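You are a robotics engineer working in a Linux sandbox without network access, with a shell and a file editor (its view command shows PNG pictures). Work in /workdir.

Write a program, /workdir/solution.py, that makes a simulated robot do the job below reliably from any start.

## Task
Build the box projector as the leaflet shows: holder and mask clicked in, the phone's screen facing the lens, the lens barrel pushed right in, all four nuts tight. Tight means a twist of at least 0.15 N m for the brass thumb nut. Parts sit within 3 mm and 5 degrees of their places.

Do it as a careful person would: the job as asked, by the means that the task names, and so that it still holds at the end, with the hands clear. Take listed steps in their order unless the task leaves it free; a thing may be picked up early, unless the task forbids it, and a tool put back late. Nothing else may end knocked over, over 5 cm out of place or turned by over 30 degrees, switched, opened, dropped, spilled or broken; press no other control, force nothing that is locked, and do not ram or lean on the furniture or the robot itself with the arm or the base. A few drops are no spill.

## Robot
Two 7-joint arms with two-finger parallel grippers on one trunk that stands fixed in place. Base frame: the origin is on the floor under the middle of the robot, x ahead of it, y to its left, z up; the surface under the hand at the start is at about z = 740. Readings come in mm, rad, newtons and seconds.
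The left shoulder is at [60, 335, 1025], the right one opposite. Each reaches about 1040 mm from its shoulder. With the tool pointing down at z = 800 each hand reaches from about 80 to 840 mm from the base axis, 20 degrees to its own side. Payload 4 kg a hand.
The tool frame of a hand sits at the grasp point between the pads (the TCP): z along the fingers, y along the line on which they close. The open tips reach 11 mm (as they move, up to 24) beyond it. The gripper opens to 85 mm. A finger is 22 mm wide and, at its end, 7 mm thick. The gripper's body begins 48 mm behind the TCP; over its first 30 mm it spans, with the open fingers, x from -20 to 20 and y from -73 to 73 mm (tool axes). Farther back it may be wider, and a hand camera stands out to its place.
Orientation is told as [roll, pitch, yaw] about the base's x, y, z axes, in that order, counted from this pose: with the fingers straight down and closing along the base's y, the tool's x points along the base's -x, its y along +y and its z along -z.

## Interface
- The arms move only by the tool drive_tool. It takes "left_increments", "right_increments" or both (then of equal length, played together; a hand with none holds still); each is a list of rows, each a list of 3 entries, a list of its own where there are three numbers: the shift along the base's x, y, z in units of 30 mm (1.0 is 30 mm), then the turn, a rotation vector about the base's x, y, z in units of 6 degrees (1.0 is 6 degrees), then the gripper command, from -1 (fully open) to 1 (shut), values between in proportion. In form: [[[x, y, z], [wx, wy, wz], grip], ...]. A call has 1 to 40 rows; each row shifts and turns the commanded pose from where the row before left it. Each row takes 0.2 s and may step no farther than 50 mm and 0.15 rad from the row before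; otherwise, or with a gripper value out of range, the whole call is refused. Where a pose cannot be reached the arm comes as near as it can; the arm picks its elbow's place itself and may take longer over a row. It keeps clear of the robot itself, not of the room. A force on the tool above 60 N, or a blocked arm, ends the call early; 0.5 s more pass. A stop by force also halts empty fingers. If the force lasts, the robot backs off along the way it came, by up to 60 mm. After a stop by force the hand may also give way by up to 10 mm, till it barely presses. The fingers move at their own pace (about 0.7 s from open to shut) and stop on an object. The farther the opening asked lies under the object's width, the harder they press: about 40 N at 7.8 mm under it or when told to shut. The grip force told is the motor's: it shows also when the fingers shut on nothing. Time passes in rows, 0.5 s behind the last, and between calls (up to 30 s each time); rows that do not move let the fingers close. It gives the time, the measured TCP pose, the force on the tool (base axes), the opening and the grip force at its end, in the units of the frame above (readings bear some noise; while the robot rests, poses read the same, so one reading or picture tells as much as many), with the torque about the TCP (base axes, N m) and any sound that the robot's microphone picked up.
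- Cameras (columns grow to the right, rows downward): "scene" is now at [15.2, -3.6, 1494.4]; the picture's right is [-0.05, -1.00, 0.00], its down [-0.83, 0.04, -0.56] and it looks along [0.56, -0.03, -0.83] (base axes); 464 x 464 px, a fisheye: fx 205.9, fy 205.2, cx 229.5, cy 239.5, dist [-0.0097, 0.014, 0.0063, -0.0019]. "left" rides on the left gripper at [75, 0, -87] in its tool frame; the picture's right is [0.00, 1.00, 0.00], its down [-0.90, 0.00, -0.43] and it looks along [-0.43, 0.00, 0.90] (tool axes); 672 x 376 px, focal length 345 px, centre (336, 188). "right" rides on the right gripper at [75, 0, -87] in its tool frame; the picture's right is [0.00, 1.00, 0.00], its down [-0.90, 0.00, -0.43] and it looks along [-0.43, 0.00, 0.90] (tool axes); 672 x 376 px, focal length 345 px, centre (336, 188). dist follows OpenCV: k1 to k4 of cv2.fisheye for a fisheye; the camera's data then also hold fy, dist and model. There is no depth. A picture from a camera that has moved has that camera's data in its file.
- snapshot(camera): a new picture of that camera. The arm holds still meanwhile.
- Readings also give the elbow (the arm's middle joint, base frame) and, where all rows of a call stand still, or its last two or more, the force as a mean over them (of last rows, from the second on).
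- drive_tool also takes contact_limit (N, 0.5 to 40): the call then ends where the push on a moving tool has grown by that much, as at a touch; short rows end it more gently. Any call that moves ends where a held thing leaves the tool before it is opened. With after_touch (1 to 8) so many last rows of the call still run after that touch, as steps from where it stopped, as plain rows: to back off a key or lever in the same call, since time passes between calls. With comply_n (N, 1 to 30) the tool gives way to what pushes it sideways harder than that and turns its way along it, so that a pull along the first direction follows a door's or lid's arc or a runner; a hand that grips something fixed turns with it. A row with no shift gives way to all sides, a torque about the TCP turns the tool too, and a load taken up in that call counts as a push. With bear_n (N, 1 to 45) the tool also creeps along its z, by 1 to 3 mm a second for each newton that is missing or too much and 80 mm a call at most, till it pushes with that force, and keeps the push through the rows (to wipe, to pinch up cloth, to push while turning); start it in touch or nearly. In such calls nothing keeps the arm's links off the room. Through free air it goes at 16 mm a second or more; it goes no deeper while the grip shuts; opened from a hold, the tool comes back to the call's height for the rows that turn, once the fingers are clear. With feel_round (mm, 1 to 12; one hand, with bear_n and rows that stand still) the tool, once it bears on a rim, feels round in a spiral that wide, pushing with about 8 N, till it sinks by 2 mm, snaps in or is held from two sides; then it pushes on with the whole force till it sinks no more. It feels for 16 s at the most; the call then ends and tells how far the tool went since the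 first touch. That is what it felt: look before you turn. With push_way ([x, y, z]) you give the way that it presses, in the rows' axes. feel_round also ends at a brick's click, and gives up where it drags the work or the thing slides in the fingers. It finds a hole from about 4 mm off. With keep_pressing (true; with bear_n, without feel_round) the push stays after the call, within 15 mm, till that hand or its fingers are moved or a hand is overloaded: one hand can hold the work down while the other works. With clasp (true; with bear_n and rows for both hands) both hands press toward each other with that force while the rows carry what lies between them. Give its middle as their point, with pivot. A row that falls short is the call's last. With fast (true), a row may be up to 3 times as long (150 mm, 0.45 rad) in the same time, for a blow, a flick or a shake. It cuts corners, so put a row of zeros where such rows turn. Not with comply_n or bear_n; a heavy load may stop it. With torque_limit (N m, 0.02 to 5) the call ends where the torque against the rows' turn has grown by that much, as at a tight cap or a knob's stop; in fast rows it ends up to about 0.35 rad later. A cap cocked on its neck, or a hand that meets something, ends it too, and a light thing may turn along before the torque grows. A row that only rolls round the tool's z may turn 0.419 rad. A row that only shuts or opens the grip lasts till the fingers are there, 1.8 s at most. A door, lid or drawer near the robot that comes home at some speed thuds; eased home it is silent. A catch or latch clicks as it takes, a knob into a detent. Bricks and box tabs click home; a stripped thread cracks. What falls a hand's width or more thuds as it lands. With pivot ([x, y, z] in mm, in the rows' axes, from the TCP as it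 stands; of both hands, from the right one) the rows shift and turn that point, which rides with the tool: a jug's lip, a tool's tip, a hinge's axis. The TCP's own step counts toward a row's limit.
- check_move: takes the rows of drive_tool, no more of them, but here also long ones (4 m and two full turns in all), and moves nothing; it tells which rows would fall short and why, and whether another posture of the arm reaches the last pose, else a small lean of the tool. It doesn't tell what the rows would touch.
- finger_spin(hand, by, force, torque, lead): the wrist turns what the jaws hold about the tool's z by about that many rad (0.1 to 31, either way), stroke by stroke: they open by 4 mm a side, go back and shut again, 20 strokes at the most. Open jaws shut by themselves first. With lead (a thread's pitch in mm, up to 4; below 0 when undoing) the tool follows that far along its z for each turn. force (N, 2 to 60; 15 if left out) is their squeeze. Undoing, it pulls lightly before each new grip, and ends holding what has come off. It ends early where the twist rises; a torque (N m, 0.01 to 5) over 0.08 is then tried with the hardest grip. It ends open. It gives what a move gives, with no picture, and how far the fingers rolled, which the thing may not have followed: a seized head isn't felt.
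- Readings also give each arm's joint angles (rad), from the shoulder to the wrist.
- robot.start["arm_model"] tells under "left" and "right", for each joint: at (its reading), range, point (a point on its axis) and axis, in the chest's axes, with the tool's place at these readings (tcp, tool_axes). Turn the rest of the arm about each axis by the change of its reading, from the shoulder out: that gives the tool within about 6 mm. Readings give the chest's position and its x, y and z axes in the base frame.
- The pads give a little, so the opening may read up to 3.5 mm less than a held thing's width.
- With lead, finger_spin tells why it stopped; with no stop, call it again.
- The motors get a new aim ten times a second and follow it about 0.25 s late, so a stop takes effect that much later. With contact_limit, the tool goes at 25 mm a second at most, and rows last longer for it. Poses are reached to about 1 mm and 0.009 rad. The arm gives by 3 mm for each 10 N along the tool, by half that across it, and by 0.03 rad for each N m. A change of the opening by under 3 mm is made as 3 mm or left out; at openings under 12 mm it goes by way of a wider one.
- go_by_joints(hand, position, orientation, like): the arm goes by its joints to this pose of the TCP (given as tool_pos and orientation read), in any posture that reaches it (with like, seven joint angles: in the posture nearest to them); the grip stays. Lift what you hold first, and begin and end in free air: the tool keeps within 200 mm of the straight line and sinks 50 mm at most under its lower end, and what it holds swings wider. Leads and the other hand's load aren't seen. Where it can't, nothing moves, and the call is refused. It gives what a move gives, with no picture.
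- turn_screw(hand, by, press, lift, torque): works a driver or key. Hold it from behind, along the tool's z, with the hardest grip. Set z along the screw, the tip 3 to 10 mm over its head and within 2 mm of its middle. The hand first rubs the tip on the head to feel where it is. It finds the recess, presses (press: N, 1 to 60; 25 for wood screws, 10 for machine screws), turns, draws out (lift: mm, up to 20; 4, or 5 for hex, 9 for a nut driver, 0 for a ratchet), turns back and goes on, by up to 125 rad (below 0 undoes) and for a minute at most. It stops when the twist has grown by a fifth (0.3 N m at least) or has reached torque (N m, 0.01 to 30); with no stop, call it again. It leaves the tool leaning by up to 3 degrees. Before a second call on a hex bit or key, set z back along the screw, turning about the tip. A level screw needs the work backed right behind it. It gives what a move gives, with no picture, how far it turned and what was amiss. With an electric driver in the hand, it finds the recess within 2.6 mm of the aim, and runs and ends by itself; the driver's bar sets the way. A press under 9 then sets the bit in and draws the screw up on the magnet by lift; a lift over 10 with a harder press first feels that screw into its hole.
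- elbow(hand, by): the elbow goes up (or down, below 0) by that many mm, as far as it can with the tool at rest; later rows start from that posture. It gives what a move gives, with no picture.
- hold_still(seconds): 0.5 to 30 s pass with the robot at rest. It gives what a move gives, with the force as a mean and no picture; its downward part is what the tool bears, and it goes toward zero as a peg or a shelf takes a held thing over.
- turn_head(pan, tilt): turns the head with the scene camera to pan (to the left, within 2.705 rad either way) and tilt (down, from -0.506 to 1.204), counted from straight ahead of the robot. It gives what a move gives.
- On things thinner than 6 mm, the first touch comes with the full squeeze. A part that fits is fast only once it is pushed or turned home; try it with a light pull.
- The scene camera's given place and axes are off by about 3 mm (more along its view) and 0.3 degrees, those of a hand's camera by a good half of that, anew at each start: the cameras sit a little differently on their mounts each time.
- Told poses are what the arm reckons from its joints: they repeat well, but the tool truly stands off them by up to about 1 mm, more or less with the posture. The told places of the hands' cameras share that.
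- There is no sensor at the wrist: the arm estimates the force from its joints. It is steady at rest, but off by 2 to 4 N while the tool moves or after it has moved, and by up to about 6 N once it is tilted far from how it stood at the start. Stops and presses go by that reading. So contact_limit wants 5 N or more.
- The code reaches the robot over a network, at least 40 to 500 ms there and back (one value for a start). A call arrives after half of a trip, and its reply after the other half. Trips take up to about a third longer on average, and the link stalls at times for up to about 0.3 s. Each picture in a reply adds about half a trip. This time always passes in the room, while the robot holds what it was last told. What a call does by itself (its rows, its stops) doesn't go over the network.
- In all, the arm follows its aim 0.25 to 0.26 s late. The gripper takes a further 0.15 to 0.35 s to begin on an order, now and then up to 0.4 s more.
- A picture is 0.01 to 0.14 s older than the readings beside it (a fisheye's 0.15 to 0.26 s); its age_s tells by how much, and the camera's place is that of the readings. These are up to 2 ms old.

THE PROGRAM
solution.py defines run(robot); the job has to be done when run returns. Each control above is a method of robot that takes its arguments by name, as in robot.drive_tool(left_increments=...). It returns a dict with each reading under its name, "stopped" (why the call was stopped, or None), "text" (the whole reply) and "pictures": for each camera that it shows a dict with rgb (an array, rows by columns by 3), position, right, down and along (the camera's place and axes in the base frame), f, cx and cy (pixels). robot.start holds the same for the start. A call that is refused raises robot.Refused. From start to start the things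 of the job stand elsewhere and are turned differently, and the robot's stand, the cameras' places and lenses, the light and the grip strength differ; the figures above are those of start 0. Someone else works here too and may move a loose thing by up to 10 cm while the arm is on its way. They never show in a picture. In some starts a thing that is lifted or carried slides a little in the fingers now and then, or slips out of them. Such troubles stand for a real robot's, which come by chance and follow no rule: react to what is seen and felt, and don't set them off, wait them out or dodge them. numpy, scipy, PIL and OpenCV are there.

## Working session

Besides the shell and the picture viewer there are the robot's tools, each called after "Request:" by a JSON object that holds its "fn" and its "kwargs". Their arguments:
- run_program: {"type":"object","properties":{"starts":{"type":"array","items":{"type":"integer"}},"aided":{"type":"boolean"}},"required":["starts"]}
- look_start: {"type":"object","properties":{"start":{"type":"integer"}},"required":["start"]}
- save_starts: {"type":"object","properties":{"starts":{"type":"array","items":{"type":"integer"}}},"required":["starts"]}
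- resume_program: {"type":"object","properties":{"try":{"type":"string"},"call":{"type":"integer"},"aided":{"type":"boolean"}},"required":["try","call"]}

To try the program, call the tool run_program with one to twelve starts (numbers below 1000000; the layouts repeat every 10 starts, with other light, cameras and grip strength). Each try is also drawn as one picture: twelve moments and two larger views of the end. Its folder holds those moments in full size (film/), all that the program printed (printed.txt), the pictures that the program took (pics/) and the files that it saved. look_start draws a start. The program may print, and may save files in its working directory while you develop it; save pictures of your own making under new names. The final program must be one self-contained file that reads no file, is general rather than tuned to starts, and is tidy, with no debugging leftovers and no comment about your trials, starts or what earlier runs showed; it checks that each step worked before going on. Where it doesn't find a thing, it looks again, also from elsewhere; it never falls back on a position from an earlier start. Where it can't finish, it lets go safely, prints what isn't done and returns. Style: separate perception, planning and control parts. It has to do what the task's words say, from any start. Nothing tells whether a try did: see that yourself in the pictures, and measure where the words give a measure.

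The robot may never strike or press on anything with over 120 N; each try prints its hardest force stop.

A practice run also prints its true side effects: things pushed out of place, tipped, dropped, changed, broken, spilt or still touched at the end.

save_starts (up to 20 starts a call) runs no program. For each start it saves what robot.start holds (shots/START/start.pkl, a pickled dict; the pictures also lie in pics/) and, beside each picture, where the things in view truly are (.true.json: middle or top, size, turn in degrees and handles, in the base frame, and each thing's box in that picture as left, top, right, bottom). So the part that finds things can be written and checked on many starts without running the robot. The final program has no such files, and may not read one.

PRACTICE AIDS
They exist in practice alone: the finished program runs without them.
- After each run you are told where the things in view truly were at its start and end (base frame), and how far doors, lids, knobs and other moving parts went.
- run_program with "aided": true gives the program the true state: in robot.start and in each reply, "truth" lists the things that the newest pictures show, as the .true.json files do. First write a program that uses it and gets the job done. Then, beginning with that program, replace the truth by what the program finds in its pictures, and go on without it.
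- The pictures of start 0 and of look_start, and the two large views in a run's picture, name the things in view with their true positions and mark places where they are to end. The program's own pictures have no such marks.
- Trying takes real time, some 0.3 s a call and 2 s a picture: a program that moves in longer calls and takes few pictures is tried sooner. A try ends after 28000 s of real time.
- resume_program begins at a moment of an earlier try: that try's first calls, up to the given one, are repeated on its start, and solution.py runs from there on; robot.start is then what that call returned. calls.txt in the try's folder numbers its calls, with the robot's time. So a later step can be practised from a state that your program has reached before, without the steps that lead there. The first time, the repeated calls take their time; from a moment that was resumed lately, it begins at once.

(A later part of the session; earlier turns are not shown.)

Request:
{"fn": "run_program", "kwargs": {"starts": [142,143,144,145,146,147,148,149,150,151,154,155], "aided": true}}

```text
start 142: the program ran to its end; ended at 1728 s after 881 calls; force stops 0; side effects: none; picture: runs/021_start142/film.png
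truly, at the start (base frame, mm): white phone middle [715.0, -150.0, 778.0], turned 179.0 degrees; grooved corner post middle [418.0, 366.0, 780.0], turned 141.0 degrees; grooved corner post middle [444.0, 320.0, 780.0], turned -57.0 degrees; grooved corner post middle [423.0, 251.0, 780.0], turned 14.0 degrees; grooved corner post middle [406.0, 137.0, 750.0], turned -101.0 degrees; long blue panel middle [736.0, -380.0, 787.0], turned -90.0 degrees; long blue panel middle [692.0, -380.0, 787.0], turned -90.0 degrees; plain red panel middle [646.0, -410.0, 787.0], turned -90.0 degrees; red lens panel middle [575.0, -410.0, 787.0], turned -90.0 degrees; lens barrel middle [511.0, -270.0, 782.0], turned -90.0 degrees; projector lid middle [662.0, 277.0, 761.0], turned -90.0 degrees; teal phone holder middle [710.0, 30.0, 765.0], turned 0.0 degrees; black light mask middle [492.0, -410.0, 790.0], turned 0.0 degrees; brass thumb nut middle [358.0, 115.0, 747.0], turned -133.0 degrees; brass thumb nut middle [546.0, 123.0, 756.0], turned -90.0 degrees; brass thumb nut middle [602.0, 123.0, 756.0], turned -90.0 degrees
truly, at the end (base frame, mm): grooved corner post middle [488.0, -142.0, 798.0], turned 90.0 degrees; grooved corner post middle [488.0, 54.0, 798.0], turned -180.0 degrees; long blue panel middle [488.0, -44.0, 799.0], turned -90.0 degrees; projector lid middle [558.0, -45.0, 850.0], turned -90.0 degrees; brass thumb nut middle [628.0, -142.0, 854.0], turned -149.0 degrees; brass thumb nut middle [488.0, 54.0, 854.0], turned 174.0 degrees; brass thumb nut middle [628.0, 54.0, 854.0], turned -40.0 degrees
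Trying again: the blue panel is not in the fingers.
Trying again: the plain red panel is not in the fingers.
Trying again: the lens barrel is not in the fingers.
The projector is built.

start 143: the program ran to its end; ended at 2304 s after 872 calls; force stops 0; side effects: none; picture: runs/021_start143/film.png
truly, at the start (base frame, mm): white phone middle [765.0, 0.0, 778.0], turned 180.0 degrees; grooved corner post middle [550.0, 517.0, 789.0], turned -90.0 degrees; grooved corner post middle [491.0, 502.0, 780.0], turned 16.0 degrees; grooved corner post middle [481.0, 423.0, 780.0], turned -157.0 degrees; grooved corner post middle [388.0, 171.0, 780.0], turned -162.0 degrees; long blue panel middle [786.0, -230.0, 787.0], turned -90.0 degrees; long blue panel middle [742.0, -230.0, 787.0], turned -90.0 degrees; plain red panel middle [696.0, -260.0, 787.0], turned -90.0 degrees; red lens panel middle [625.0, -260.0, 787.0], turned -90.0 degrees; lens barrel middle [561.0, -120.0, 782.0], turned -90.0 degrees; projector lid middle [714.0, 505.0, 761.0], turned 52.0 degrees; teal phone holder middle [760.0, 180.0, 765.0], turned 0.0 degrees; black light mask middle [542.0, -260.0, 790.0], turned 0.0 degrees; brass thumb nut middle [591.0, 283.0, 756.0], turned -147.0 degrees; brass thumb nut middle [652.0, 273.0, 756.0], turned -90.0 degrees; brass thumb nut middle [674.0, 335.0, 756.0], turned 90.0 degrees
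truly, at the end (base frame, mm): white phone middle [611.0, 167.0, 797.0], turned -98.0 degrees; grooved corner post middle [680.0, 7.0, 798.0], turned -90.0 degrees; grooved corner post middle [680.0, 203.0, 798.0], turned -89.0 degrees; grooved corner post middle [541.0, 203.0, 798.0], turned -180.0 degrees; grooved corner post middle [540.0, 7.0, 798.0], turned -180.0 degrees; long blue panel middle [541.0, 105.0, 799.0], turned -90.0 degrees; long blue panel middle [680.0, 105.0, 799.0], turned -90.0 degrees; plain red panel middle [698.0, -260.0, 787.0], turned -90.0 degrees; red lens panel middle [665.0, -245.0, 782.0], turned -92.0 degrees; lens barrel middle [561.0, -120.0, 782.0], turned -90.0 degrees; projector lid middle [714.0, 505.0, 761.0], turned 52.0 degrees; teal phone holder middle [610.0, 167.0, 768.0], turned 90.0 degrees; black light mask middle [610.0, 93.0, 793.0], turned 90.0 degrees; brass thumb nut middle [427.0, 301.0, 747.0], turned 139.0 degrees; brass thumb nut middle [591.0, 283.0, 756.0], turned -147.0 degrees; brass thumb nut middle [652.0, 273.0, 756.0], turned -90.0 degrees
Trying again: the phone is not in the fingers.
Trying again: the mask is not in the fingers.
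Trying again: the blue panel does not come free.
Trying again: the arm was stopped on its way: stopped (right hand): the held thing left the tool; the commanded pose is now the measured one.
Trying again: no way to bring a lens panel to its place.
Trying again: no way to bring a lens panel to its place.
Trying again: no way to bring a lens panel to its place.
Trying again: no way to bring a lens panel to its place.
Trying again: no way to bring a lens panel to its place.
Trying again: no way to bring a lens panel to its place.
Trying again: no way to bring a lens panel to its place.
Trying again: no way to bring a lens panel to its place.
Trying again: no way to bring a lens panel to its place.
Trying again: no way to bring a lens panel to its place.
Trying again: no way to bring a lens panel to its place.
Stopped: the lens panel could not be fitted. Not done: lens panel, plain red panel, lens barrel, lid, nut, nut, nut, nut.

start 144: the program ran to its end; ended at 2034 s after 1020 calls; force stops 0; side effects: none; picture: runs/021_start144/film.png
truly, at the start (base frame, mm): white phone middle [715.0, -50.0, 778.0], turned 179.0 degrees; grooved corner post middle [414.0, 498.0, 780.0], turned -14.0 degrees; grooved corner post middle [402.0, 378.0, 750.0], turned 103.0 degrees; grooved corner post middle [441.0, 398.0, 780.0], turned -78.0 degrees; grooved corner post middle [329.0, 266.0, 780.0], turned 111.0 degrees; long blue panel middle [736.0, -280.0, 787.0], turned -90.0 degrees; long blue panel middle [692.0, -280.0, 787.0], turned -90.0 degrees; plain red panel middle [646.0, -310.0, 787.0], turned -90.0 degrees; red lens panel middle [575.0, -310.0, 787.0], turned -90.0 degrees; lens barrel middle [511.0, -170.0, 782.0], turned -90.0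 degrees; projector lid middle [662.0, 377.0, 761.0], turned -90.0 degrees; teal phone holder middle [741.0, 91.0, 764.0], turned 1.0 degrees; black light mask middle [492.0, -310.0, 790.0], turned 0.0 degrees; brass thumb nut middle [452.0, 261.0, 751.0], turned 116.0 degrees; brass thumb nut middle [525.0, 268.0, 756.0], turned -23.0 degrees; brass thumb nut middle [602.0, 223.0, 756.0], turned -90.0 degrees
truly, at the end (base frame, mm): grooved corner post middle [489.0, 155.0, 798.0], turned -90.0 degrees; grooved corner post middle [488.0, -41.0, 798.0], turned 90.0 degrees; long blue panel middle [488.0, 57.0, 799.0], turned 90.0 degrees; projector lid middle [558.0, 56.0, 850.0], turned -90.0 degrees; brass thumb nut middle [489.0, 154.0, 854.0], turned 12.0 degrees; brass thumb nut middle [628.0, -42.0, 854.0], turned 14.0 degrees; brass thumb nut middle [629.0, 154.0, 854.0], turned -135.0 degrees
Trying again: the holder is not in the fingers.
Trying again: no way to bring a holder to its place.
Trying again: the holder is not in the fingers.
Trying again: the phone is not in the fingers.
Trying again: the blue panel is not in the fingers.
Trying again: no free way for the arm.
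Trying again: no free way for the arm.
Trying again: no free way for the arm.
Trying again: no free way for the arm.
Trying again: no free way for the arm.
Trying again: no free way for the arm.
Trying again: no free way for the arm.
Trying again: no free way for the arm.
The projector is built.

start 145: the program ran to its end; ended at 1690 s after 851 calls; force stops 0; side effects: none; picture: runs/021_start145/film.png
truly, at the start (base frame, mm): white phone middle [765.0, 50.0, 778.0], turned 180.0 degrees; grooved corner post middle [463.0, 477.0, 780.0], turned 153.0 degrees; grooved corner post middle [550.0, 511.0, 789.0], turned -90.0 degrees; grooved corner post middle [473.0, 574.0, 780.0], turned -176.0 degrees; grooved corner post middle [602.0, 422.0, 789.0], turned 154.0 degrees; long blue panel middle [786.0, -180.0, 787.0], turned -90.0 degrees; long blue panel middle [742.0, -180.0, 787.0], turned -90.0 degrees; plain red panel middle [696.0, -210.0, 787.0], turned -90.0 degrees; red lens panel middle [625.0, -210.0, 787.0], turned -90.0 degrees; lens barrel middle [561.0, -70.0, 782.0], turned -90.0 degrees; projector lid middle [712.0, 477.0, 761.0], turned -90.0 degrees; teal phone holder middle [781.0, 303.0, 765.0], turned -3.0 degrees; black light mask middle [542.0, -210.0, 790.0], turned 0.0 degrees; brass thumb nut middle [501.0, 374.0, 751.0], turned 158.0 degrees; brass thumb nut middle [575.0, 335.0, 756.0], turned 126.0 degrees; brass thumb nut middle [652.0, 323.0, 756.0], turned -90.0 degrees
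truly, at the end (base frame, mm): grooved corner post middle [540.0, 254.0, 798.0], turned 90.0 degrees; grooved corner post middle [680.0, 254.0, 798.0], turned -180.0 degrees; grooved corner post middle [540.0, 58.0, 798.0], turned 90.0 degrees; long blue panel middle [540.0, 156.0, 799.0], turned -90.0 degrees; plain red panel middle [610.0, 254.0, 799.0], turned -180.0 degrees; projector lid middle [610.0, 156.0, 850.0], turned -90.0 degrees; brass thumb nut middle [540.0, 253.0, 854.0], turned -107.0 degrees; brass thumb nut middle [680.0, 254.0, 854.0], turned -7.0 degrees
Trying again: the holder is not in the fingers.
Trying again: the lens barrel is not in the fingers.
Trying again: the nut is not in the fingers.
The projector is built.

start 146: the program ran to its end; ended at 1830 s after 899 calls; force stops 0; side effects: none; picture: runs/021_start146/film.png
truly, at the start (base frame, mm): white phone middle [765.0, -100.0, 778.0], turned 179.0 degrees; grooved corner post middle [450.0, 401.0, 750.0], turned 101.0 degrees; grooved corner post middle [601.0, 296.0, 789.0], turned -32.0 degrees; grooved corner post middle [462.0, 289.0, 780.0], turned 83.0 degrees; grooved corner post middle [405.0, 164.0, 780.0], turned 143.0 degrees; long blue panel middle [786.0, -330.0, 787.0], turned -90.0 degrees; long blue panel middle [742.0, -330.0, 787.0], turned -90.0 degrees; plain red panel middle [696.0, -360.0, 787.0], turned -90.0 degrees; red lens panel middle [625.0, -360.0, 787.0], turned -90.0 degrees; lens barrel middle [561.0, -220.0, 782.0], turned -90.0 degrees; projector lid middle [712.0, 327.0, 761.0], turned -90.0 degrees; teal phone holder middle [760.0, 80.0, 765.0], turned 0.0 degrees; black light mask middle [542.0, -360.0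, 790.0], turned 0.0 degrees; brass thumb nut middle [464.0, 132.0, 747.0], turned -155.0 degrees; brass thumb nut middle [584.0, 212.0, 756.0], turned -54.0 degrees; brass thumb nut middle [652.0, 173.0, 756.0], turned -90.0 degrees
truly, at the end (base frame, mm): grooved corner post middle [540.0, -93.0, 798.0], turned 0.0 degrees; long blue panel middle [541.0, 6.0, 799.0], turned 90.0 degrees; projector lid middle [611.0, 5.0, 850.0], turned -90.0 degrees; brass thumb nut middle [680.0, 103.0, 854.0], turned -10.0 degrees; brass thumb nut middle [540.0, 103.0, 854.0], turned 161.0 degrees
Trying again: the post is not in the fingers.
Trying again: the post lies otherwise than it seemed.
Trying again: the blue panel is not in the fingers.
Trying again: the lens panel is not in the fingers.
The projector is built.

start 147: the program ran to its end; ended at 1795 s after 906 calls; force stops 0; side effects: none; picture: runs/021_start147/film.png
truly, at the start (base frame, mm): white phone middle [765.0, -50.0, 778.0], turned 180.0 degrees; grooved corner post middle [599.0, 494.0, 789.0], turned 28.0 degrees; grooved corner post middle [493.0, 413.0, 780.0], turned 140.0 degrees; grooved corner post middle [452.0, 388.0, 750.0], turned 69.0 degrees; grooved corner post middle [577.0, 235.0, 789.0], turned -111.0 degrees; long blue panel middle [786.0, -280.0, 787.0], turned -90.0 degrees; long blue panel middle [742.0, -280.0, 787.0], turned -90.0 degrees; plain red panel middle [696.0, -310.0, 787.0], turned -90.0 degrees; red lens panel middle [625.0, -310.0, 787.0], turned -90.0 degrees; lens barrel middle [561.0, -170.0, 782.0], turned -90.0 degrees; projector lid middle [712.0, 377.0, 761.0], turned -90.0 degrees; teal phone holder middle [760.0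, 130.0, 765.0], turned 0.0 degrees; black light mask middle [542.0, -310.0, 790.0], turned 0.0 degrees; brass thumb nut middle [450.0, 265.0, 747.0], turned -102.0 degrees; brass thumb nut middle [591.0, 305.0, 756.0], turned 147.0 degrees; brass thumb nut middle [633.0, 201.0, 756.0], turned 140.0 degrees
truly, at the end (base frame, mm): grooved corner post middle [540.0, -43.0, 798.0], turned 90.0 degrees; grooved corner post middle [540.0, 154.0, 798.0], turned -90.0 degrees; long blue panel middle [539.0, 56.0, 799.0], turned 90.0 degrees; projector lid middle [609.0, 55.0, 850.0], turned -90.0 degrees; brass thumb nut middle [540.0, 153.0, 854.0], turned -22.0 degrees; brass thumb nut middle [680.0, 153.0, 854.0], turned -35.0 degrees
Trying again: the phone is not in the fingers.
Trying again: the blue panel is not in the fingers.
Trying again: the blue panel is not in the fingers.
Trying again: the lid is not in the fingers.
The projector is built.

start 148: the program ran to its end; ended at 1695 s after 867 calls; force stops 0; side effects: none; picture: runs/021_start148/film.png
truly, at the start (base frame, mm): white phone middle [765.0, 50.0, 778.0], turned 180.0 degrees; grooved corner post middle [461.0, 460.0, 780.0], turned 14.0 degrees; grooved corner post middle [591.0, 525.0, 789.0], turned 54.0 degrees; grooved corner post middle [591.0, 573.0, 789.0], turned -173.0 degrees; grooved corner post middle [454.0, 415.0, 750.0], turned 94.0 degrees; long blue panel middle [786.0, -180.0, 787.0], turned -90.0 degrees; long blue panel middle [742.0, -180.0, 787.0], turned -90.0 degrees; plain red panel middle [696.0, -210.0, 787.0], turned -90.0 degrees; red lens panel middle [625.0, -210.0, 787.0], turned -90.0 degrees; lens barrel middle [561.0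, -70.0, 782.0], turned -90.0 degrees; projector lid middle [712.0, 477.0, 761.0], turned -90.0 degrees; teal phone holder middle [804.0, 265.0, 762.0], turned -169.0 degrees; black light mask middle [542.0, -210.0, 790.0], turned 0.0 degrees; brass thumb nut middle [393.0, 289.0, 747.0], turned 151.0 degrees; brass thumb nut middle [590.0, 355.0, 756.0], turned 81.0 degrees; brass thumb nut middle [647.0, 310.0, 756.0], turned -45.0 degrees
truly, at the end (base frame, mm): grooved corner post middle [539.0, 58.0, 801.0], turned 91.0 degrees; grooved corner post middle [540.0, 254.0, 798.0], turned 0.0 degrees; long blue panel middle [539.0, 156.0, 799.0], turned -90.0 degrees; projector lid middle [610.0, 156.0, 851.0], turned -90.0 degrees; brass thumb nut middle [540.0, 253.0, 854.0], turned 32.0 degrees
Trying again: the mask is not in the fingers.
Trying again: the lens panel is not in the fingers.
Trying again: the lens barrel is not in the fingers.
The projector is built.

start 149: the program ran to its end; ended at 1845 s after 806 calls; force stops 0; side effects: none; picture: runs/021_start149/film.png
truly, at the start (base frame, mm): white phone middle [715.0, -100.0, 778.0], turned 180.0 degrees; grooved corner post middle [418.0, 288.0, 780.0], turned -50.0 degrees; grooved corner post middle [429.0, 398.0, 780.0], turned 88.0 degrees; grooved corner post middle [420.0, 347.0, 780.0], turned -34.0 degrees; grooved corner post middle [391.0, 149.0, 780.0], turned 68.0 degrees; long blue panel middle [736.0, -330.0, 787.0], turned -90.0 degrees; long blue panel middle [692.0, -330.0, 787.0], turned -90.0 degrees; plain red panel middle [646.0, -360.0, 787.0], turned -90.0 degrees; red lens panel middle [575.0, -360.0, 787.0], turned -90.0 degrees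; lens barrel middle [511.0, -220.0, 782.0], turned -90.0 degrees; projector lid middle [653.0, 417.0, 761.0], turned -90.0 degrees; teal phone holder middle [710.0, 80.0, 765.0], turned 0.0 degrees; black light mask middle [492.0, -360.0, 790.0], turned 0.0 degrees; brass thumb nut middle [546.0, 173.0, 756.0], turned -90.0 degrees; brass thumb nut middle [602.0, 173.0, 756.0], turned -90.0 degrees; brass thumb nut middle [671.0, 218.0, 756.0], turned 51.0 degrees
truly, at the end (base frame, mm): grooved corner post middle [489.0, -92.0, 798.0], turned 90.0 degrees; grooved corner post middle [488.0, 104.0, 798.0], turned -90.0 degrees; long blue panel middle [489.0, 7.0, 799.0], turned -90.0 degrees; projector lid middle [559.0, 6.0, 850.0], turned -90.0 degrees; brass thumb nut middle [629.0, -92.0, 854.0], turned -160.0 degrees; brass thumb nut middle [489.0, 104.0, 854.0], turned -136.0 degrees; brass thumb nut middle [629.0, 104.0, 854.0], turned 150.0 degrees
Trying again: the holder is not in the fingers.
Trying again: the blue panel is not in the fingers.
Trying again: the nut is not in the fingers.
Trying again: the nut is no longer in its place.
The projector is built.

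start 150: the program ran to its end; ended at 1317 s after 451 calls; force stops 0; side effects: none; picture: runs/021_start150/film.png
truly, at the start (base frame, mm): white phone middle [715.0, -50.0, 778.0], turned 180.0 degrees; grooved corner post middle [394.0, 454.0, 750.0], turned -84.0 degrees; grooved corner post middle [410.0, 411.0, 780.0], turned 63.0 degrees; grooved corner post middle [539.0, 504.0, 789.0], turned 108.0 degrees; grooved corner post middle [342.0, 140.0, 780.0], turned 80.0 degrees; long blue panel middle [736.0, -280.0, 787.0], turned -90.0 degrees; long blue panel middle [692.0, -280.0, 787.0], turned -90.0 degrees; plain red panel middle [646.0, -310.0, 787.0], turned -90.0 degrees; red lens panel middle [575.0, -310.0, 787.0], turned -90.0 degrees; lens barrel middle [511.0, -170.0, 782.0], turned -90.0 degrees; projector lid middle [662.0, 377.0, 761.0], turned -90.0 degrees; teal phone holder middle [710.0, 130.0, 765.0], turned 0.0 degrees; black light mask middle [492.0, -310.0, 790.0], turned 0.0 degrees; brass thumb nut middle [480.0, 266.0, 756.0], turned -54.0 degrees; brass thumb nut middle [526.0, 323.0, 756.0], turned 13.0 degrees; brass thumb nut middle [645.0, 204.0, 756.0], turned -167.0 degrees
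truly, at the end (base frame, mm): white phone middle [668.0, -39.0, 760.0], turned 0.0 degrees; grooved corner post middle [394.0, 454.0, 750.0], turned -84.0 degrees; grooved corner post middle [410.0, 411.0, 780.0], turned 63.0 degrees; grooved corner post middle [539.0, 504.0, 789.0], turned 108.0 degrees; grooved corner post middle [342.0, 140.0, 780.0], turned 80.0 degrees; long blue panel middle [736.0, -280.0, 787.0], turned -90.0 degrees; long blue panel middle [692.0, -280.0, 787.0], turned -90.0 degrees; plain red panel middle [646.0, -310.0, 787.0], turned -90.0 degrees; red lens panel middle [575.0, -310.0, 787.0], turned -90.0 degrees; lens barrel middle [511.0, -170.0, 782.0], turned -90.0 degrees; projector lid middle [662.0, 377.0, 761.0], turned -90.0 degrees; teal phone holder middle [560.0, 117.0, 769.0], turned 90.0 degrees; black light mask middle [492.0, -310.0, 790.0], turned 0.0 degrees; brass thumb nut middle [480.0, 266.0, 756.0], turned -54.0 degrees; brass thumb nut middle [526.0, 323.0, 756.0], turned 13.0 degrees
Trying again: the phone is not in the fingers.
Trying again: no way to bring a phone to its place.
Trying again: no way to bring a phone to its place.
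Trying again: no way to bring a phone to its place.
Trying again: no way to bring a phone to its place.
Trying again: no way to bring a phone to its place.
Trying again: no way to bring a phone to its place.
Trying again: no way to bring a phone to its place.
Trying again: no way to bring a phone to its place.
Trying again: no way to bring a phone to its place.
Trying again: no way to bring a phone to its place.
Trying again: no way to bring a phone to its place.
Stopped: the phone could not be fitted. Not done: phone, mask, post, post, post, post, blue panel, blue panel, lens panel, plain red panel, lens barrel, lid, nut, nut, nut, nut.

start 151: the program ran to its end; ended at 2055 s after 974 calls; force stops 0; side effects: none; picture: runs/021_start151/film.png
truly, at the start (base frame, mm): white phone middle [765.0, 50.0, 778.0], turned 180.0 degrees; grooved corner post middle [550.0, 567.0, 789.0], turned -90.0 degrees; grooved corner post middle [461.0, 605.0, 780.0], turned -41.0 degrees; grooved corner post middle [495.0, 485.0, 780.0], turned 18.0 degrees; grooved corner post middle [624.0, 398.0, 789.0], turned -28.0 degrees; long blue panel middle [786.0, -180.0, 787.0], turned -90.0 degrees; long blue panel middle [742.0, -180.0, 787.0], turned -90.0 degrees; plain red panel middle [696.0, -210.0, 787.0], turned -90.0 degrees; red lens panel middle [625.0, -210.0, 787.0], turned -90.0 degrees; lens barrel middle [561.0, -70.0, 782.0], turned -90.0 degrees; projector lid middle [676.0, 544.0, 761.0], turned -88.0 degrees; teal phone holder middle [766.0, 186.0, 765.0], turned -23.0 degrees; black light mask middle [542.0, -210.0, 790.0], turned 0.0 degrees; brass thumb nut middle [495.0, 333.0, 747.0], turned -166.0 degrees; brass thumb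 nut middle [594.0, 347.0, 756.0], turned -100.0 degrees; brass thumb nut middle [644.0, 333.0, 756.0], turned -141.0 degrees
truly, at the end (base frame, mm): grooved corner post middle [540.0, 254.0, 798.0], turned -180.0 degrees; grooved corner post middle [539.0, 58.0, 798.0], turned -90.0 degrees; long blue panel middle [539.0, 156.0, 799.0], turned -90.0 degrees; projector lid middle [610.0, 155.0, 850.0], turned -90.0 degrees; brass thumb nut middle [540.0, 254.0, 854.0], turned -174.0 degrees; brass thumb nut middle [539.0, 58.0, 854.0], turned 69.0 degrees
Trying again: the blue panel is not in the fingers.
Trying again: the hand met something at the blue panel.
Trying again: the hand met something at the blue panel.
Trying again: the hand met something at the blue panel.
Trying again: the hand met something at the blue panel.
Trying again: the hand met something at the blue panel.
Trying again: the hand met something at the blue panel.
Trying again: the blue panel is not in the fingers.
Trying again: the blue panel is no longer in its place.
Trying again: the lid is not in the fingers.
Trying again: the nut is not in the fingers.
The projector is built.

start 154: the program ran to its end; ended at 2003 s after 955 calls; force stops 0; side effects: none; picture: runs/021_start154/film.png
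truly, at the start (base frame, mm): white phone middle [715.0, -50.0, 778.0], turned 179.0 degrees; grooved corner post middle [414.0, 498.0, 780.0], turned -14.0 degrees; grooved corner post middle [402.0, 378.0, 750.0], turned 103.0 degrees; grooved corner post middle [441.0, 398.0, 780.0], turned -78.0 degrees; grooved corner post middle [329.0, 266.0, 780.0], turned 111.0 degrees; long blue panel middle [736.0, -280.0, 787.0], turned -90.0 degrees; long blue panel middle [692.0, -280.0, 787.0], turned -90.0 degrees; plain red panel middle [646.0, -310.0, 787.0], turned -90.0 degrees; red lens panel middle [575.0, -310.0, 787.0], turned -90.0 degrees; lens barrel middle [511.0, -170.0, 782.0], turned -90.0 degrees; projector lid middle [662.0, 377.0, 761.0], turned -90.0 degrees; teal phone holder middle [741.0, 91.0, 764.0], turned 1.0 degrees; black light mask middle [492.0, -310.0, 790.0], turned 0.0 degrees; brass thumb nut middle [452.0, 261.0, 751.0], turned 116.0 degrees; brass thumb nut middle [525.0, 268.0, 756.0], turned -23.0 degrees; brass thumb nut middle [602.0, 223.0, 756.0], turned -90.0 degrees
truly, at the end (base frame, mm): grooved corner post middle [490.0, 153.0, 798.0], turned -90.0 degrees; grooved corner post middle [490.0, -43.0, 798.0], turned 90.0 degrees; long blue panel middle [489.0, 56.0, 799.0], turned -90.0 degrees; projector lid middle [560.0, 55.0, 850.0], turned -90.0 degrees; brass thumb nut middle [490.0, 153.0, 854.0], turned -59.0 degrees; brass thumb nut middle [630.0, -43.0, 854.0], turned 13.0 degrees; brass thumb nut middle [630.0, 153.0, 854.0], turned -142.0 degrees
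Trying again: the blue panel is not in the fingers.
Trying again: the lens panel is not in the fingers.
Trying again: the lens barrel is not in the fingers.
Trying again: the nut is not in the fingers.
Trying again: the hand met something over the nut.
Trying again: the hand met something over the nut.
Trying again: the hand met something over the nut.
Trying again: the hand met something over the nut.
Trying again: the hand met something over the nut.
Trying again: the hand met something over the nut.
Trying again: the hand met something over the nut.
Trying again: the hand met something over the nut.
The projector is built.

start 155: the program ran to its end; ended at 2270 s after 961 calls; force stops 0; side effects: none; picture: runs/021_start155/film.png
truly, at the start (base frame, mm): white phone middle [765.0, 50.0, 778.0], turned 180.0 degrees; grooved corner post middle [463.0, 477.0, 780.0], turned 153.0 degrees; grooved corner post middle [550.0, 511.0, 789.0], turned -90.0 degrees; grooved corner post middle [473.0, 574.0, 780.0], turned -176.0 degrees; grooved corner post middle [602.0, 422.0, 789.0], turned 154.0 degrees; long blue panel middle [786.0, -180.0, 787.0], turned -90.0 degrees; long blue panel middle [742.0, -180.0, 787.0], turned -90.0 degrees; plain red panel middle [696.0, -210.0, 787.0], turned -90.0 degrees; red lens panel middle [625.0, -210.0, 787.0], turned -90.0 degrees; lens barrel middle [561.0, -70.0, 782.0], turned -90.0 degrees; projector lid middle [712.0, 477.0, 761.0], turned -90.0 degrees; teal phone holder middle [781.0, 303.0, 765.0], turned -3.0 degrees; black light mask middle [542.0, -210.0, 790.0], turned 0.0 degrees; brass thumb nut middle [501.0, 374.0, 751.0], turned 158.0 degrees; brass thumb nut middle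 [575.0, 335.0, 756.0], turned 126.0 degrees; brass thumb nut middle [652.0, 323.0, 756.0], turned -90.0 degrees
truly, at the end (base frame, mm): white phone middle [610.0, 208.0, 799.0], turned -90.0 degrees; grooved corner post middle [540.0, 243.0, 798.0], turned 90.0 degrees; grooved corner post middle [680.0, 243.0, 798.0], turned -180.0 degrees; grooved corner post middle [540.0, 47.0, 808.0], turned 130.0 degrees; grooved corner post middle [681.0, 47.0, 808.0], turned 121.0 degrees; long blue panel middle [537.0, 145.0, 803.0], turned -92.0 degrees; long blue panel middle [685.0, 146.0, 803.0], turned -86.0 degrees; plain red panel middle [696.0, -210.0, 787.0], turned -90.0 degrees; red lens panel middle [613.0, 89.0, 773.0], turned -178.0 degrees; lens barrel middle [561.0, -70.0, 782.0], turned -90.0 degrees; projector lid middle [712.0, 477.0, 761.0], turned -90.0 degrees; teal phone holder middle [610.0, 206.0, 770.0], turned 90.0 degrees; black light mask middle [610.0, 133.0, 797.0], turned 90.0 degrees; brass thumb nut middle [501.0, 374.0, 751.0], turned 160.0 degrees; brass thumb nut middle [575.0, 335.0, 756.0], turned 126.0 degrees; brass thumb nut middle [652.0, 323.0, 756.0], turned -90.0 degrees
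Trying again: the holder is not in the fingers.
Trying again: the blue panel is not in the fingers.
Trying again: the lens panel is not in the fingers.
Trying again: the lens panel does not go in.
Trying again: no way to bring a lens panel to its place.
Trying again: no way to bring a lens panel to its place.
Trying again: no way to bring a lens panel to its place.
Trying again: no way to bring a lens panel to its place.
Trying again: no way to bring a lens panel to its place.
Trying again: no way to bring a lens panel to its place.
Trying again: no way to bring a lens panel to its place.
Trying again: no way to bring a lens panel to its place.
Trying again: no way to bring a lens panel to its place.
Trying again: no way to bring a lens panel to its place.
Stopped: the lens panel could not be fitted. Not done: lens panel, plain red panel, lens barrel, lid, nut, nut, nut, nut.
```

```bash
cd /workdir/dev; ./lg 021 148 | grep -v '] \. ' | grep -E "CARRY|TROUBLE|RETRY|DROP|HOME|detected" | cut -c1-200
```

```text
[0 0 0 2] DROPS {2: 'mid', 11: 'mid', 9: 'mid'}
[66 143 184 32] detected lid [-321.88 101.76 -0.06] [0.01 -0. 1.] q 0.77 2022
[66 143 396 68] detected holder [-109.43 193.91 -0.06] [1. 0. 0.01] q 0.74 1593
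[66 143 592 98] detected nut [-155.09 37.01 -5.59] [0. -0. 1.] q 0.80 1223
[66 143 592 98] detected nut [-200.11 -19.87 -5.54] [-0. -0. 1.] q 0.80 1019
[66 143 693 115] detected nut [-179.19 106.14 -5.76] [0. -0. 1.] q 0.82 665
[66 143 786 131] detected nut [-133.41 -216.87 -14.15] [0. -0. 1.] q 0.74 385
[66 143 1082 182] detected post [-259.66 -156.01 -11.39] [-1. 0. -0.01] q 0.72 596
[66 143 1082 182] detected post [-370.13 -19.47 27.7] [-0. -0. 1.] q 0.70 871
[66 143 1082 182] detected post [-304.5 -149.1 18.91] [0. 0. -1.] q 0.68 582
[66 143 1082 182] detected post [-417.99 -19.19 27.8] [0. 0. 1.] q 0.67 742
[66 143 1098 185] CARRY holder left [-109.43 193.91 1.07] -> [0. -165.23 27.] cost 41.4 23 
[84 217 1169 187] CARRY holder right [0.85 -165.2 27.] -> [-62. 0. 7.3] cost 16.2 26 
[119 302 1325 195] HOME holder [-0.02 0.38 0.01 0.01 0.26 -0.03] q 0.81 432 TRUE-fit [-0.5 -0.3 0.1] yaw 90.0 tilt 0
[119 302 1332 198] CARRY phone left [105.06 155.35 16.88] -> [-62. 0. 35.5] cost 7.9 8 
[156 380 1457 204] HOME phone [-0.69 -0.19 0.5 -0.02 1.49 -0.25] q 0.78 435 TRUE-fit [0. 0.2 0.5] yaw -25.0 tilt 90
[156 380 1464 206] CARRY mask left [364.96 -67.51 28.96] -> [12. 0. 32.] cost 1.6 5 
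[171 417 1502 206] DROP mask mid [70.94 -14.41 165.35]
[173 419 1505 206] TROUBLE the mask is not in the fingers
[193 458 1589 226] detected mask [71.96 -13.89 39.87] [0. -0. 1.] q 0.79 1788
[193 458 1589 226] CARRY mask left [71.96 -13.89 40.04] -> [12. 0. 32.] cost 0.4 5 
[224 541 1712 234] HOME mask [0.07 -0.34 0.15 -0.11 -0.09 0.05] q 0.85 615 TRUE-fit [1. 0. 0.] yaw 90.0 tilt 0
[224 541 1717 236] CARRY post left [-304.5 -149.1 19.05] -> [98. 70. 37.] cost 1.0 20 
[263 616 1873 242] HOME post [-0.09 -0.97 -0.11 -0.78 0.01 0.24] q 0.87 309 TRUE-fit [0. 0. 0.] yaw 0.0 tilt 0
[263 616 1873 243] CARRY post left [-370.13 -19.47 28.02] -> [-98. 70. 37.] cost 0.8 20 
[303 684 1983 246] HOME post [0.48 -0.27 -0.07 0.32 0.02 -0.04] q 0.77 265 TRUE-fit [0. -1. 0.] yaw -91.0 tilt 0
[303 684 1984 246] CARRY post left [-417.99 -19.19 28.05] -> [98. -70. 37.] cost 0.5 20 
[348 773 2138 251] HOME post [-0.09 0.33 2.6 -0.21 -1.05 1.2] q 0.78 306 TRUE-fit [1. -1. 3.] yaw 90.0 tilt 1
[348 773 2139 252] CARRY post left [-259.66 -156.01 -10.74] -> [0. -159.14 19.] cost 26.1 20 
[367 817 2182 252] CARRY post left [-0.39 -159.44 19.] -> [-98. -70. 37.] cost 0.6 20 
[408 885 2300 256] HOME post [0.43 0.57 -0.12 0.07 0.07 0.25] q 0.84 296 TRUE-fit [1. 0. 0.] yaw 0.0 tilt 180
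[408 885 2302 259] CARRY blue panel right [334.94 132.34 25.99] -> [0. 70. 38.] cost 7.9 4 
[447 945 2438 263] HOME blue panel [0. -0.65 -0.62 0.07 0.15 0.1] q 0.76 212 TRUE-fit [1. -1. 0.] yaw -90.0 tilt 0
[447 945 2439 264] CARRY blue panel right [334.99 176.26 26.01] -> [0. -70. 38.] cost 11.4 4 
[473 989 2522 268] RETRY
[479 995 2536 269] RETRY
[502 1020 2599 272] HOME blue panel [0. -0.07 -0.11 0.42 -0.03 0.01] q 0.80 228 TRUE-fit [2. -1. 0.] yaw -90.0 tilt 0
[502 1020 2600 273] CARRY lens panel right [364.95 15.39 25.98] -> [98. 0. 38.] cost 1.1 14 
[517 1046 2637 273] DROP lens panel mid [184. 2.82 161.73]
[519 1048 2640 273] TROUBLE the lens panel is not in the fingers
[537 1084 2686 281] detected lens panel [179.4 3.05 25.6] [-0. 0. -1.] q 0.80 1273
[537 1084 2686 281] CARRY lens panel left [179.4 3.05 26.07] -> [98. 0. 38.] cost 1.0 14 
[575 1155 2830 285] HOME lens panel [0.08 0.1 0.05 0.15 -0.11 -0.17] q 0.85 289 TRUE-fit [0. 0. 0.] yaw 0.0 tilt 0
[575 1155 2831 286] CARRY plain red panel right [364.93 86.02 26.01] -> [-98. 0. 38.] cost 6.6 4 
[615 1230 2983 291] HOME plain red panel [-0.07 0. 0.26 -0.14 -0.72 -0.17] q 0.87 156 TRUE-fit [-1. 0. 0.] yaw 180.0 tilt 0
[615 1230 2986 292] CARRY lens barrel right [224.85 -48.79 20.76] -> [95. 0. 38.] cost 5.1 57 
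[629 1258 3011 292] DROP lens barrel mid [186.35 5.83 150.33]
[631 1261 3013 292] TROUBLE the lens barrel is not in the fingers
[649 1291 3053 306] detected lens barrel [184.71 29.85 12.47] [1. 0. -0.] q 0.83 904
[649 1291 3057 309] CARRY lens barrel right [184.71 29.85 12.47] -> [95. 0. 38.] cost 11.4 57 
[688 1379 3130 314] HOME lens barrel [-0.27 0.31 -0.57 0. 0.18 -0.26] q 0.85 213 TRUE-fit [0. 0. -1.] yaw 0.0 tilt 90
[688 1379 3131 314] CARRY lid left [-321.88 101.76 0.96] -> [0. 0. 89.] cost 1.1 18 
[725 1451 3226 327] HOME lid [0.16 0.36 1.08 -0.61 0.05 0.15] q 0.68 449 TRUE-fit [0. 0. 1.] yaw -90.0 tilt 1
[725 1451 3233 332] CARRY nut left [-200.11 -19.87 -4.99] -> [98. 70. 88.] cost 4.2 24.5 
[759 1508 3290 335] HOME nut [-0.41 -1.74 0.29 -0.06 -0.07 -0.] q 0.56 163 TRUE-fit [0. 0. 5.] yaw 121.0 tilt 0
[759 1508 3293 339] CARRY nut left [-179.19 106.14 -4.99] -> [-98. 70. 88.] cost 2.9 24.5 
[793 1564 3352 341] HOME nut [0.39 -1.71 0.71 -0.43 -0.04 0.] q 0.53 163 TRUE-fit [-56. -33. -93.] yaw -45.0 tilt 0
[793 1564 3361 345] CARRY nut left [-133.41 -216.87 -13.97] -> [98. -70. 88.] cost 3.3 24.5 
[827 1625 3418 348] HOME nut [-3.39 -0.05 -1.37 0.57 4.52 -0.03] q 0.54 163 TRUE-fit [-0. 0. 5.] yaw -149.0 tilt 0
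[827 1625 3420 349] CARRY nut left [-155.09 37.01 -4.99] -> [-98. -70. 88.] cost 4.6 24.5 
[862 1683 3473 352] HOME nut [-0.55 5.1 2.82 1. 0.44 0.] q 0.60 172 TRUE-fit [1. 1. 5.] yaw 32.0 tilt 0
```

```bash
cd /workdir/dev; ./lg 021 155 | grep -v '] \. ' | grep -E "CARRY|TROUBLE|RETRY|DROP|HOME|detected|gone" | cut -c1-200 | head -70
```

```text
[0 0 0 1] DROPS {8: 'mid', 9: 'hover', 0: 'lift'}
[67 166 278 39] detected lid [-321.64 102.13 -0.13] [0. 0. 1.] q 0.86 1946
[67 166 495 72] detected holder [-147.67 171.47 3.75] [-0.09 0. 1.] q 0.77 1744
[67 166 704 105] detected nut [-179.93 -34.97 -5.12] [-0. -0. 1.] q 0.94 1077
[67 166 704 105] detected nut [-167.78 97.9 -4.83] [0. 0. 1.] q 0.93 665
[67 166 704 105] detected nut [-167.93 42.03 -5.12] [-0. -0. 1.] q 0.92 1130
[67 166 902 139] detected nut [-218.76 -108.65 -10.32] [-0.64 -0.13 0.75] q 0.78 658
[67 166 1016 159] detected post [-356. -59.6 27.95] [-0. 0. 1.] q 0.85 859
[67 166 1016 159] detected post [-267.08 -7.79 28.1] [-0. 0. -1.] q 0.84 982
[67 166 1115 177] detected post [-322.38 -146.73 19.12] [-0. -0. -1.] q 0.84 583
[67 166 1115 177] detected post [-419.06 -136.45 18.76] [0. 0. -1.] q 0.83 435
[67 166 1133 181] CARRY holder left [-147.67 171.47 4.05] -> [-62. 0. 7.3] cost 16.2 26 
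[80 223 1180 181] DROP holder lift [-148.13 151.52 81.11]
[82 226 1184 181] TROUBLE the holder is not in the fingers
[101 264 1273 201] detected holder [-147.07 151.04 3.94] [-0. 0.01 1.] q 0.92 1235
[101 264 1274 201] CARRY holder left [-147.07 151.04 3.94] -> [-62. 0. 7.3] cost 3.0 26 
[130 346 1405 207] HOME holder [-0.05 0.15 0.12 -0.11 0.05 -0.03] q 0.94 433 TRUE-fit [0. 0.1 1.1] yaw 90.0 tilt 0
[130 346 1412 210] CARRY phone left [104.93 155.11 17.] -> [-62. 0. 35.5] cost 7.4 8 
[165 428 1551 216] HOME phone [-0.59 0.27 0.49 -0.13 1.32 0.01] q 0.83 458 TRUE-fit [-0. -0.1 0.9] yaw 17.0 tilt 90
[165 428 1557 218] CARRY mask left [364.93 -67.59 28.93] -> [12. 0. 32.] cost 1.6 5 
[197 500 1674 223] HOME mask [-0.18 -0.26 0.2 0.22 0.12 -0.] q 0.83 590 TRUE-fit [0. 0. 0.] yaw 90.0 tilt 0
[197 500 1677 224] CARRY post left [-267.08 -7.79 28.1] -> [98. 70. 37.] cost 0.8 20 
[236 578 1830 230] HOME post [-0.29 -0.13 -0.2 0.01 -0.03 0.26] q 0.87 308 TRUE-fit [0. 0. 0.] yaw -180.0 tilt 0
[236 578 1830 230] CARRY post left [-356. -59.6 28.03] -> [-98. 70. 37.] cost 0.7 20 
[276 661 1974 233] HOME post [0.23 -0.22 -0.04 0.05 -0.09 -0.67] q 0.77 265 TRUE-fit [-1. 0. 0.] yaw 179.0 tilt 0
[276 661 1974 233] CARRY post left [-419.06 -136.45 19.03] -> [98. -70. 37.] cost 0.6 20 
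[316 739 2089 237] HOME post [0.22 0.25 -0.04 -0.1 0.03 0.54] q 0.85 295 TRUE-fit [1. 1. 0.] yaw 90.0 tilt 0
[316 739 2089 237] CARRY post left [-322.38 -146.73 19.12] -> [-98. -70. 37.] cost 0.6 20 
[356 815 2201 241] HOME post [0.22 0.05 0.16 0.06 -0.29 -0.27] q 0.83 295 TRUE-fit [-1. 1. 0.] yaw 89.0 tilt 0
[356 815 2203 243] CARRY blue panel right [335.01 132.59 25.96] -> [0. 70. 38.] cost 7.8 4 
[395 882 2308 247] HOME blue panel [0. -0.27 -0.2 0.02 -0.08 0.01] q 0.77 204 TRUE-fit [0. 0. 0.] yaw -90.0 tilt 0
[395 882 2309 248] CARRY blue panel right [334.8 176.71 25.99] -> [0. -70. 38.] cost 11.8 4 
[409 910 2348 248] DROP blue panel mid [118.37 -2.88 162.03]
[411 913 2356 248] TROUBLE the blue panel is not in the fingers
[429 952 2415 258] detected blue panel [120.29 -1.45 36.87] [0. -0.13 -0.99] q 0.77 1236
[429 952 2416 259] CARRY blue panel left [120.29 -1.45 37.49] -> [0. -70. 38.] cost 1.5 4 
[468 1027 2555 263] HOME blue panel [-0. 0.07 -0.08 0.23 0.06 0.11] q 0.71 212 TRUE-fit [-0. 0. 0.] yaw -90.0 tilt 0
[468 1027 2556 264] CARRY lens panel right [364.96 15.59 25.88] -> [98. 0. 38.] cost 1.1 14 
[483 1059 2601 265] DROP lens panel hover [98.84 0.86 152.21]
[485 1062 2605 265] TROUBLE the lens panel is not in the fingers
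[503 1096 2648 272] detected lens panel [97.94 6.22 96.56] [-0.01 -0.2 0.98] q 0.76 1002
[503 1096 2649 273] CARRY lens panel left [97.94 6.22 96.56] -> [98. 0. 38.] cost 5.4 14 
[520 1141 2740 275] RETRY
[539 1170 2865 286] RETRY
[561 1200 3003 298] RETRY
[584 1241 3108 312] RETRY
[598 1264 3171 318] RETRY
[608 1284 3234 323] RETRY
[622 1309 3292 331] RETRY
[636 1335 3343 339] RETRY
[646 1354 3397 344] RETRY
[660 1381 3443 353] RETRY
[661 1384 3448 353] TROUBLE the lens panel does not go in
[673 1423 4181 975] TROUBLE no way to bring a lens panel to its place
[704 1510 4275 1011] detected lens panel [60.18 2.59 12.56] [1. 0. 0.01] q 0.60 877
[704 1510 4325 1060] TROUBLE no way to bring a lens panel to its place
[736 1601 4421 1091] detected lens panel [60.5 2.33 13.01] [1. 0.02 0.02] q 0.59 875
[736 1601 4472 1142] TROUBLE no way to bring a lens panel to its place
[768 1692 4555 1174] detected lens panel [60.13 2.57 12.42] [1. 0.01 0.02] q 0.59 866
[768 1692 4602 1222] TROUBLE no way to bring a lens panel to its place
[800 1783 4681 1251] detected lens panel [60.18 2.53 12.85] [1. 0.02 0.] q 0.58 865
[800 1783 4718 1289] TROUBLE no way to bring a lens panel to its place
[832 1873 4801 1326] detected lens panel [60.03 1.39 8.69] [1. 0.01 -0.01] q 0.57 859
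[832 1873 4841 1366] TROUBLE no way to bring a lens panel to its place
[864 1964 4956 1405] detected lens panel [59.2 2.83 11.54] [1. 0. 0.02] q 0.60 851
[864 1964 5005 1454] TROUBLE no way to bring a lens panel to its place
[896 2055 5117 1490] detected lens panel [59.16 2.65 11.59] [1. -0. 0.01] q 0.60 859
[896 2055 5171 1544] TROUBLE no way to bring a lens panel to its place
[928 2146 5266 1585] detected lens panel [59.09 2.06 10.63] [1. -0. 0.01] q 0.57 856
[928 2146 5312 1632] TROUBLE no way to bring a lens panel to its place
```

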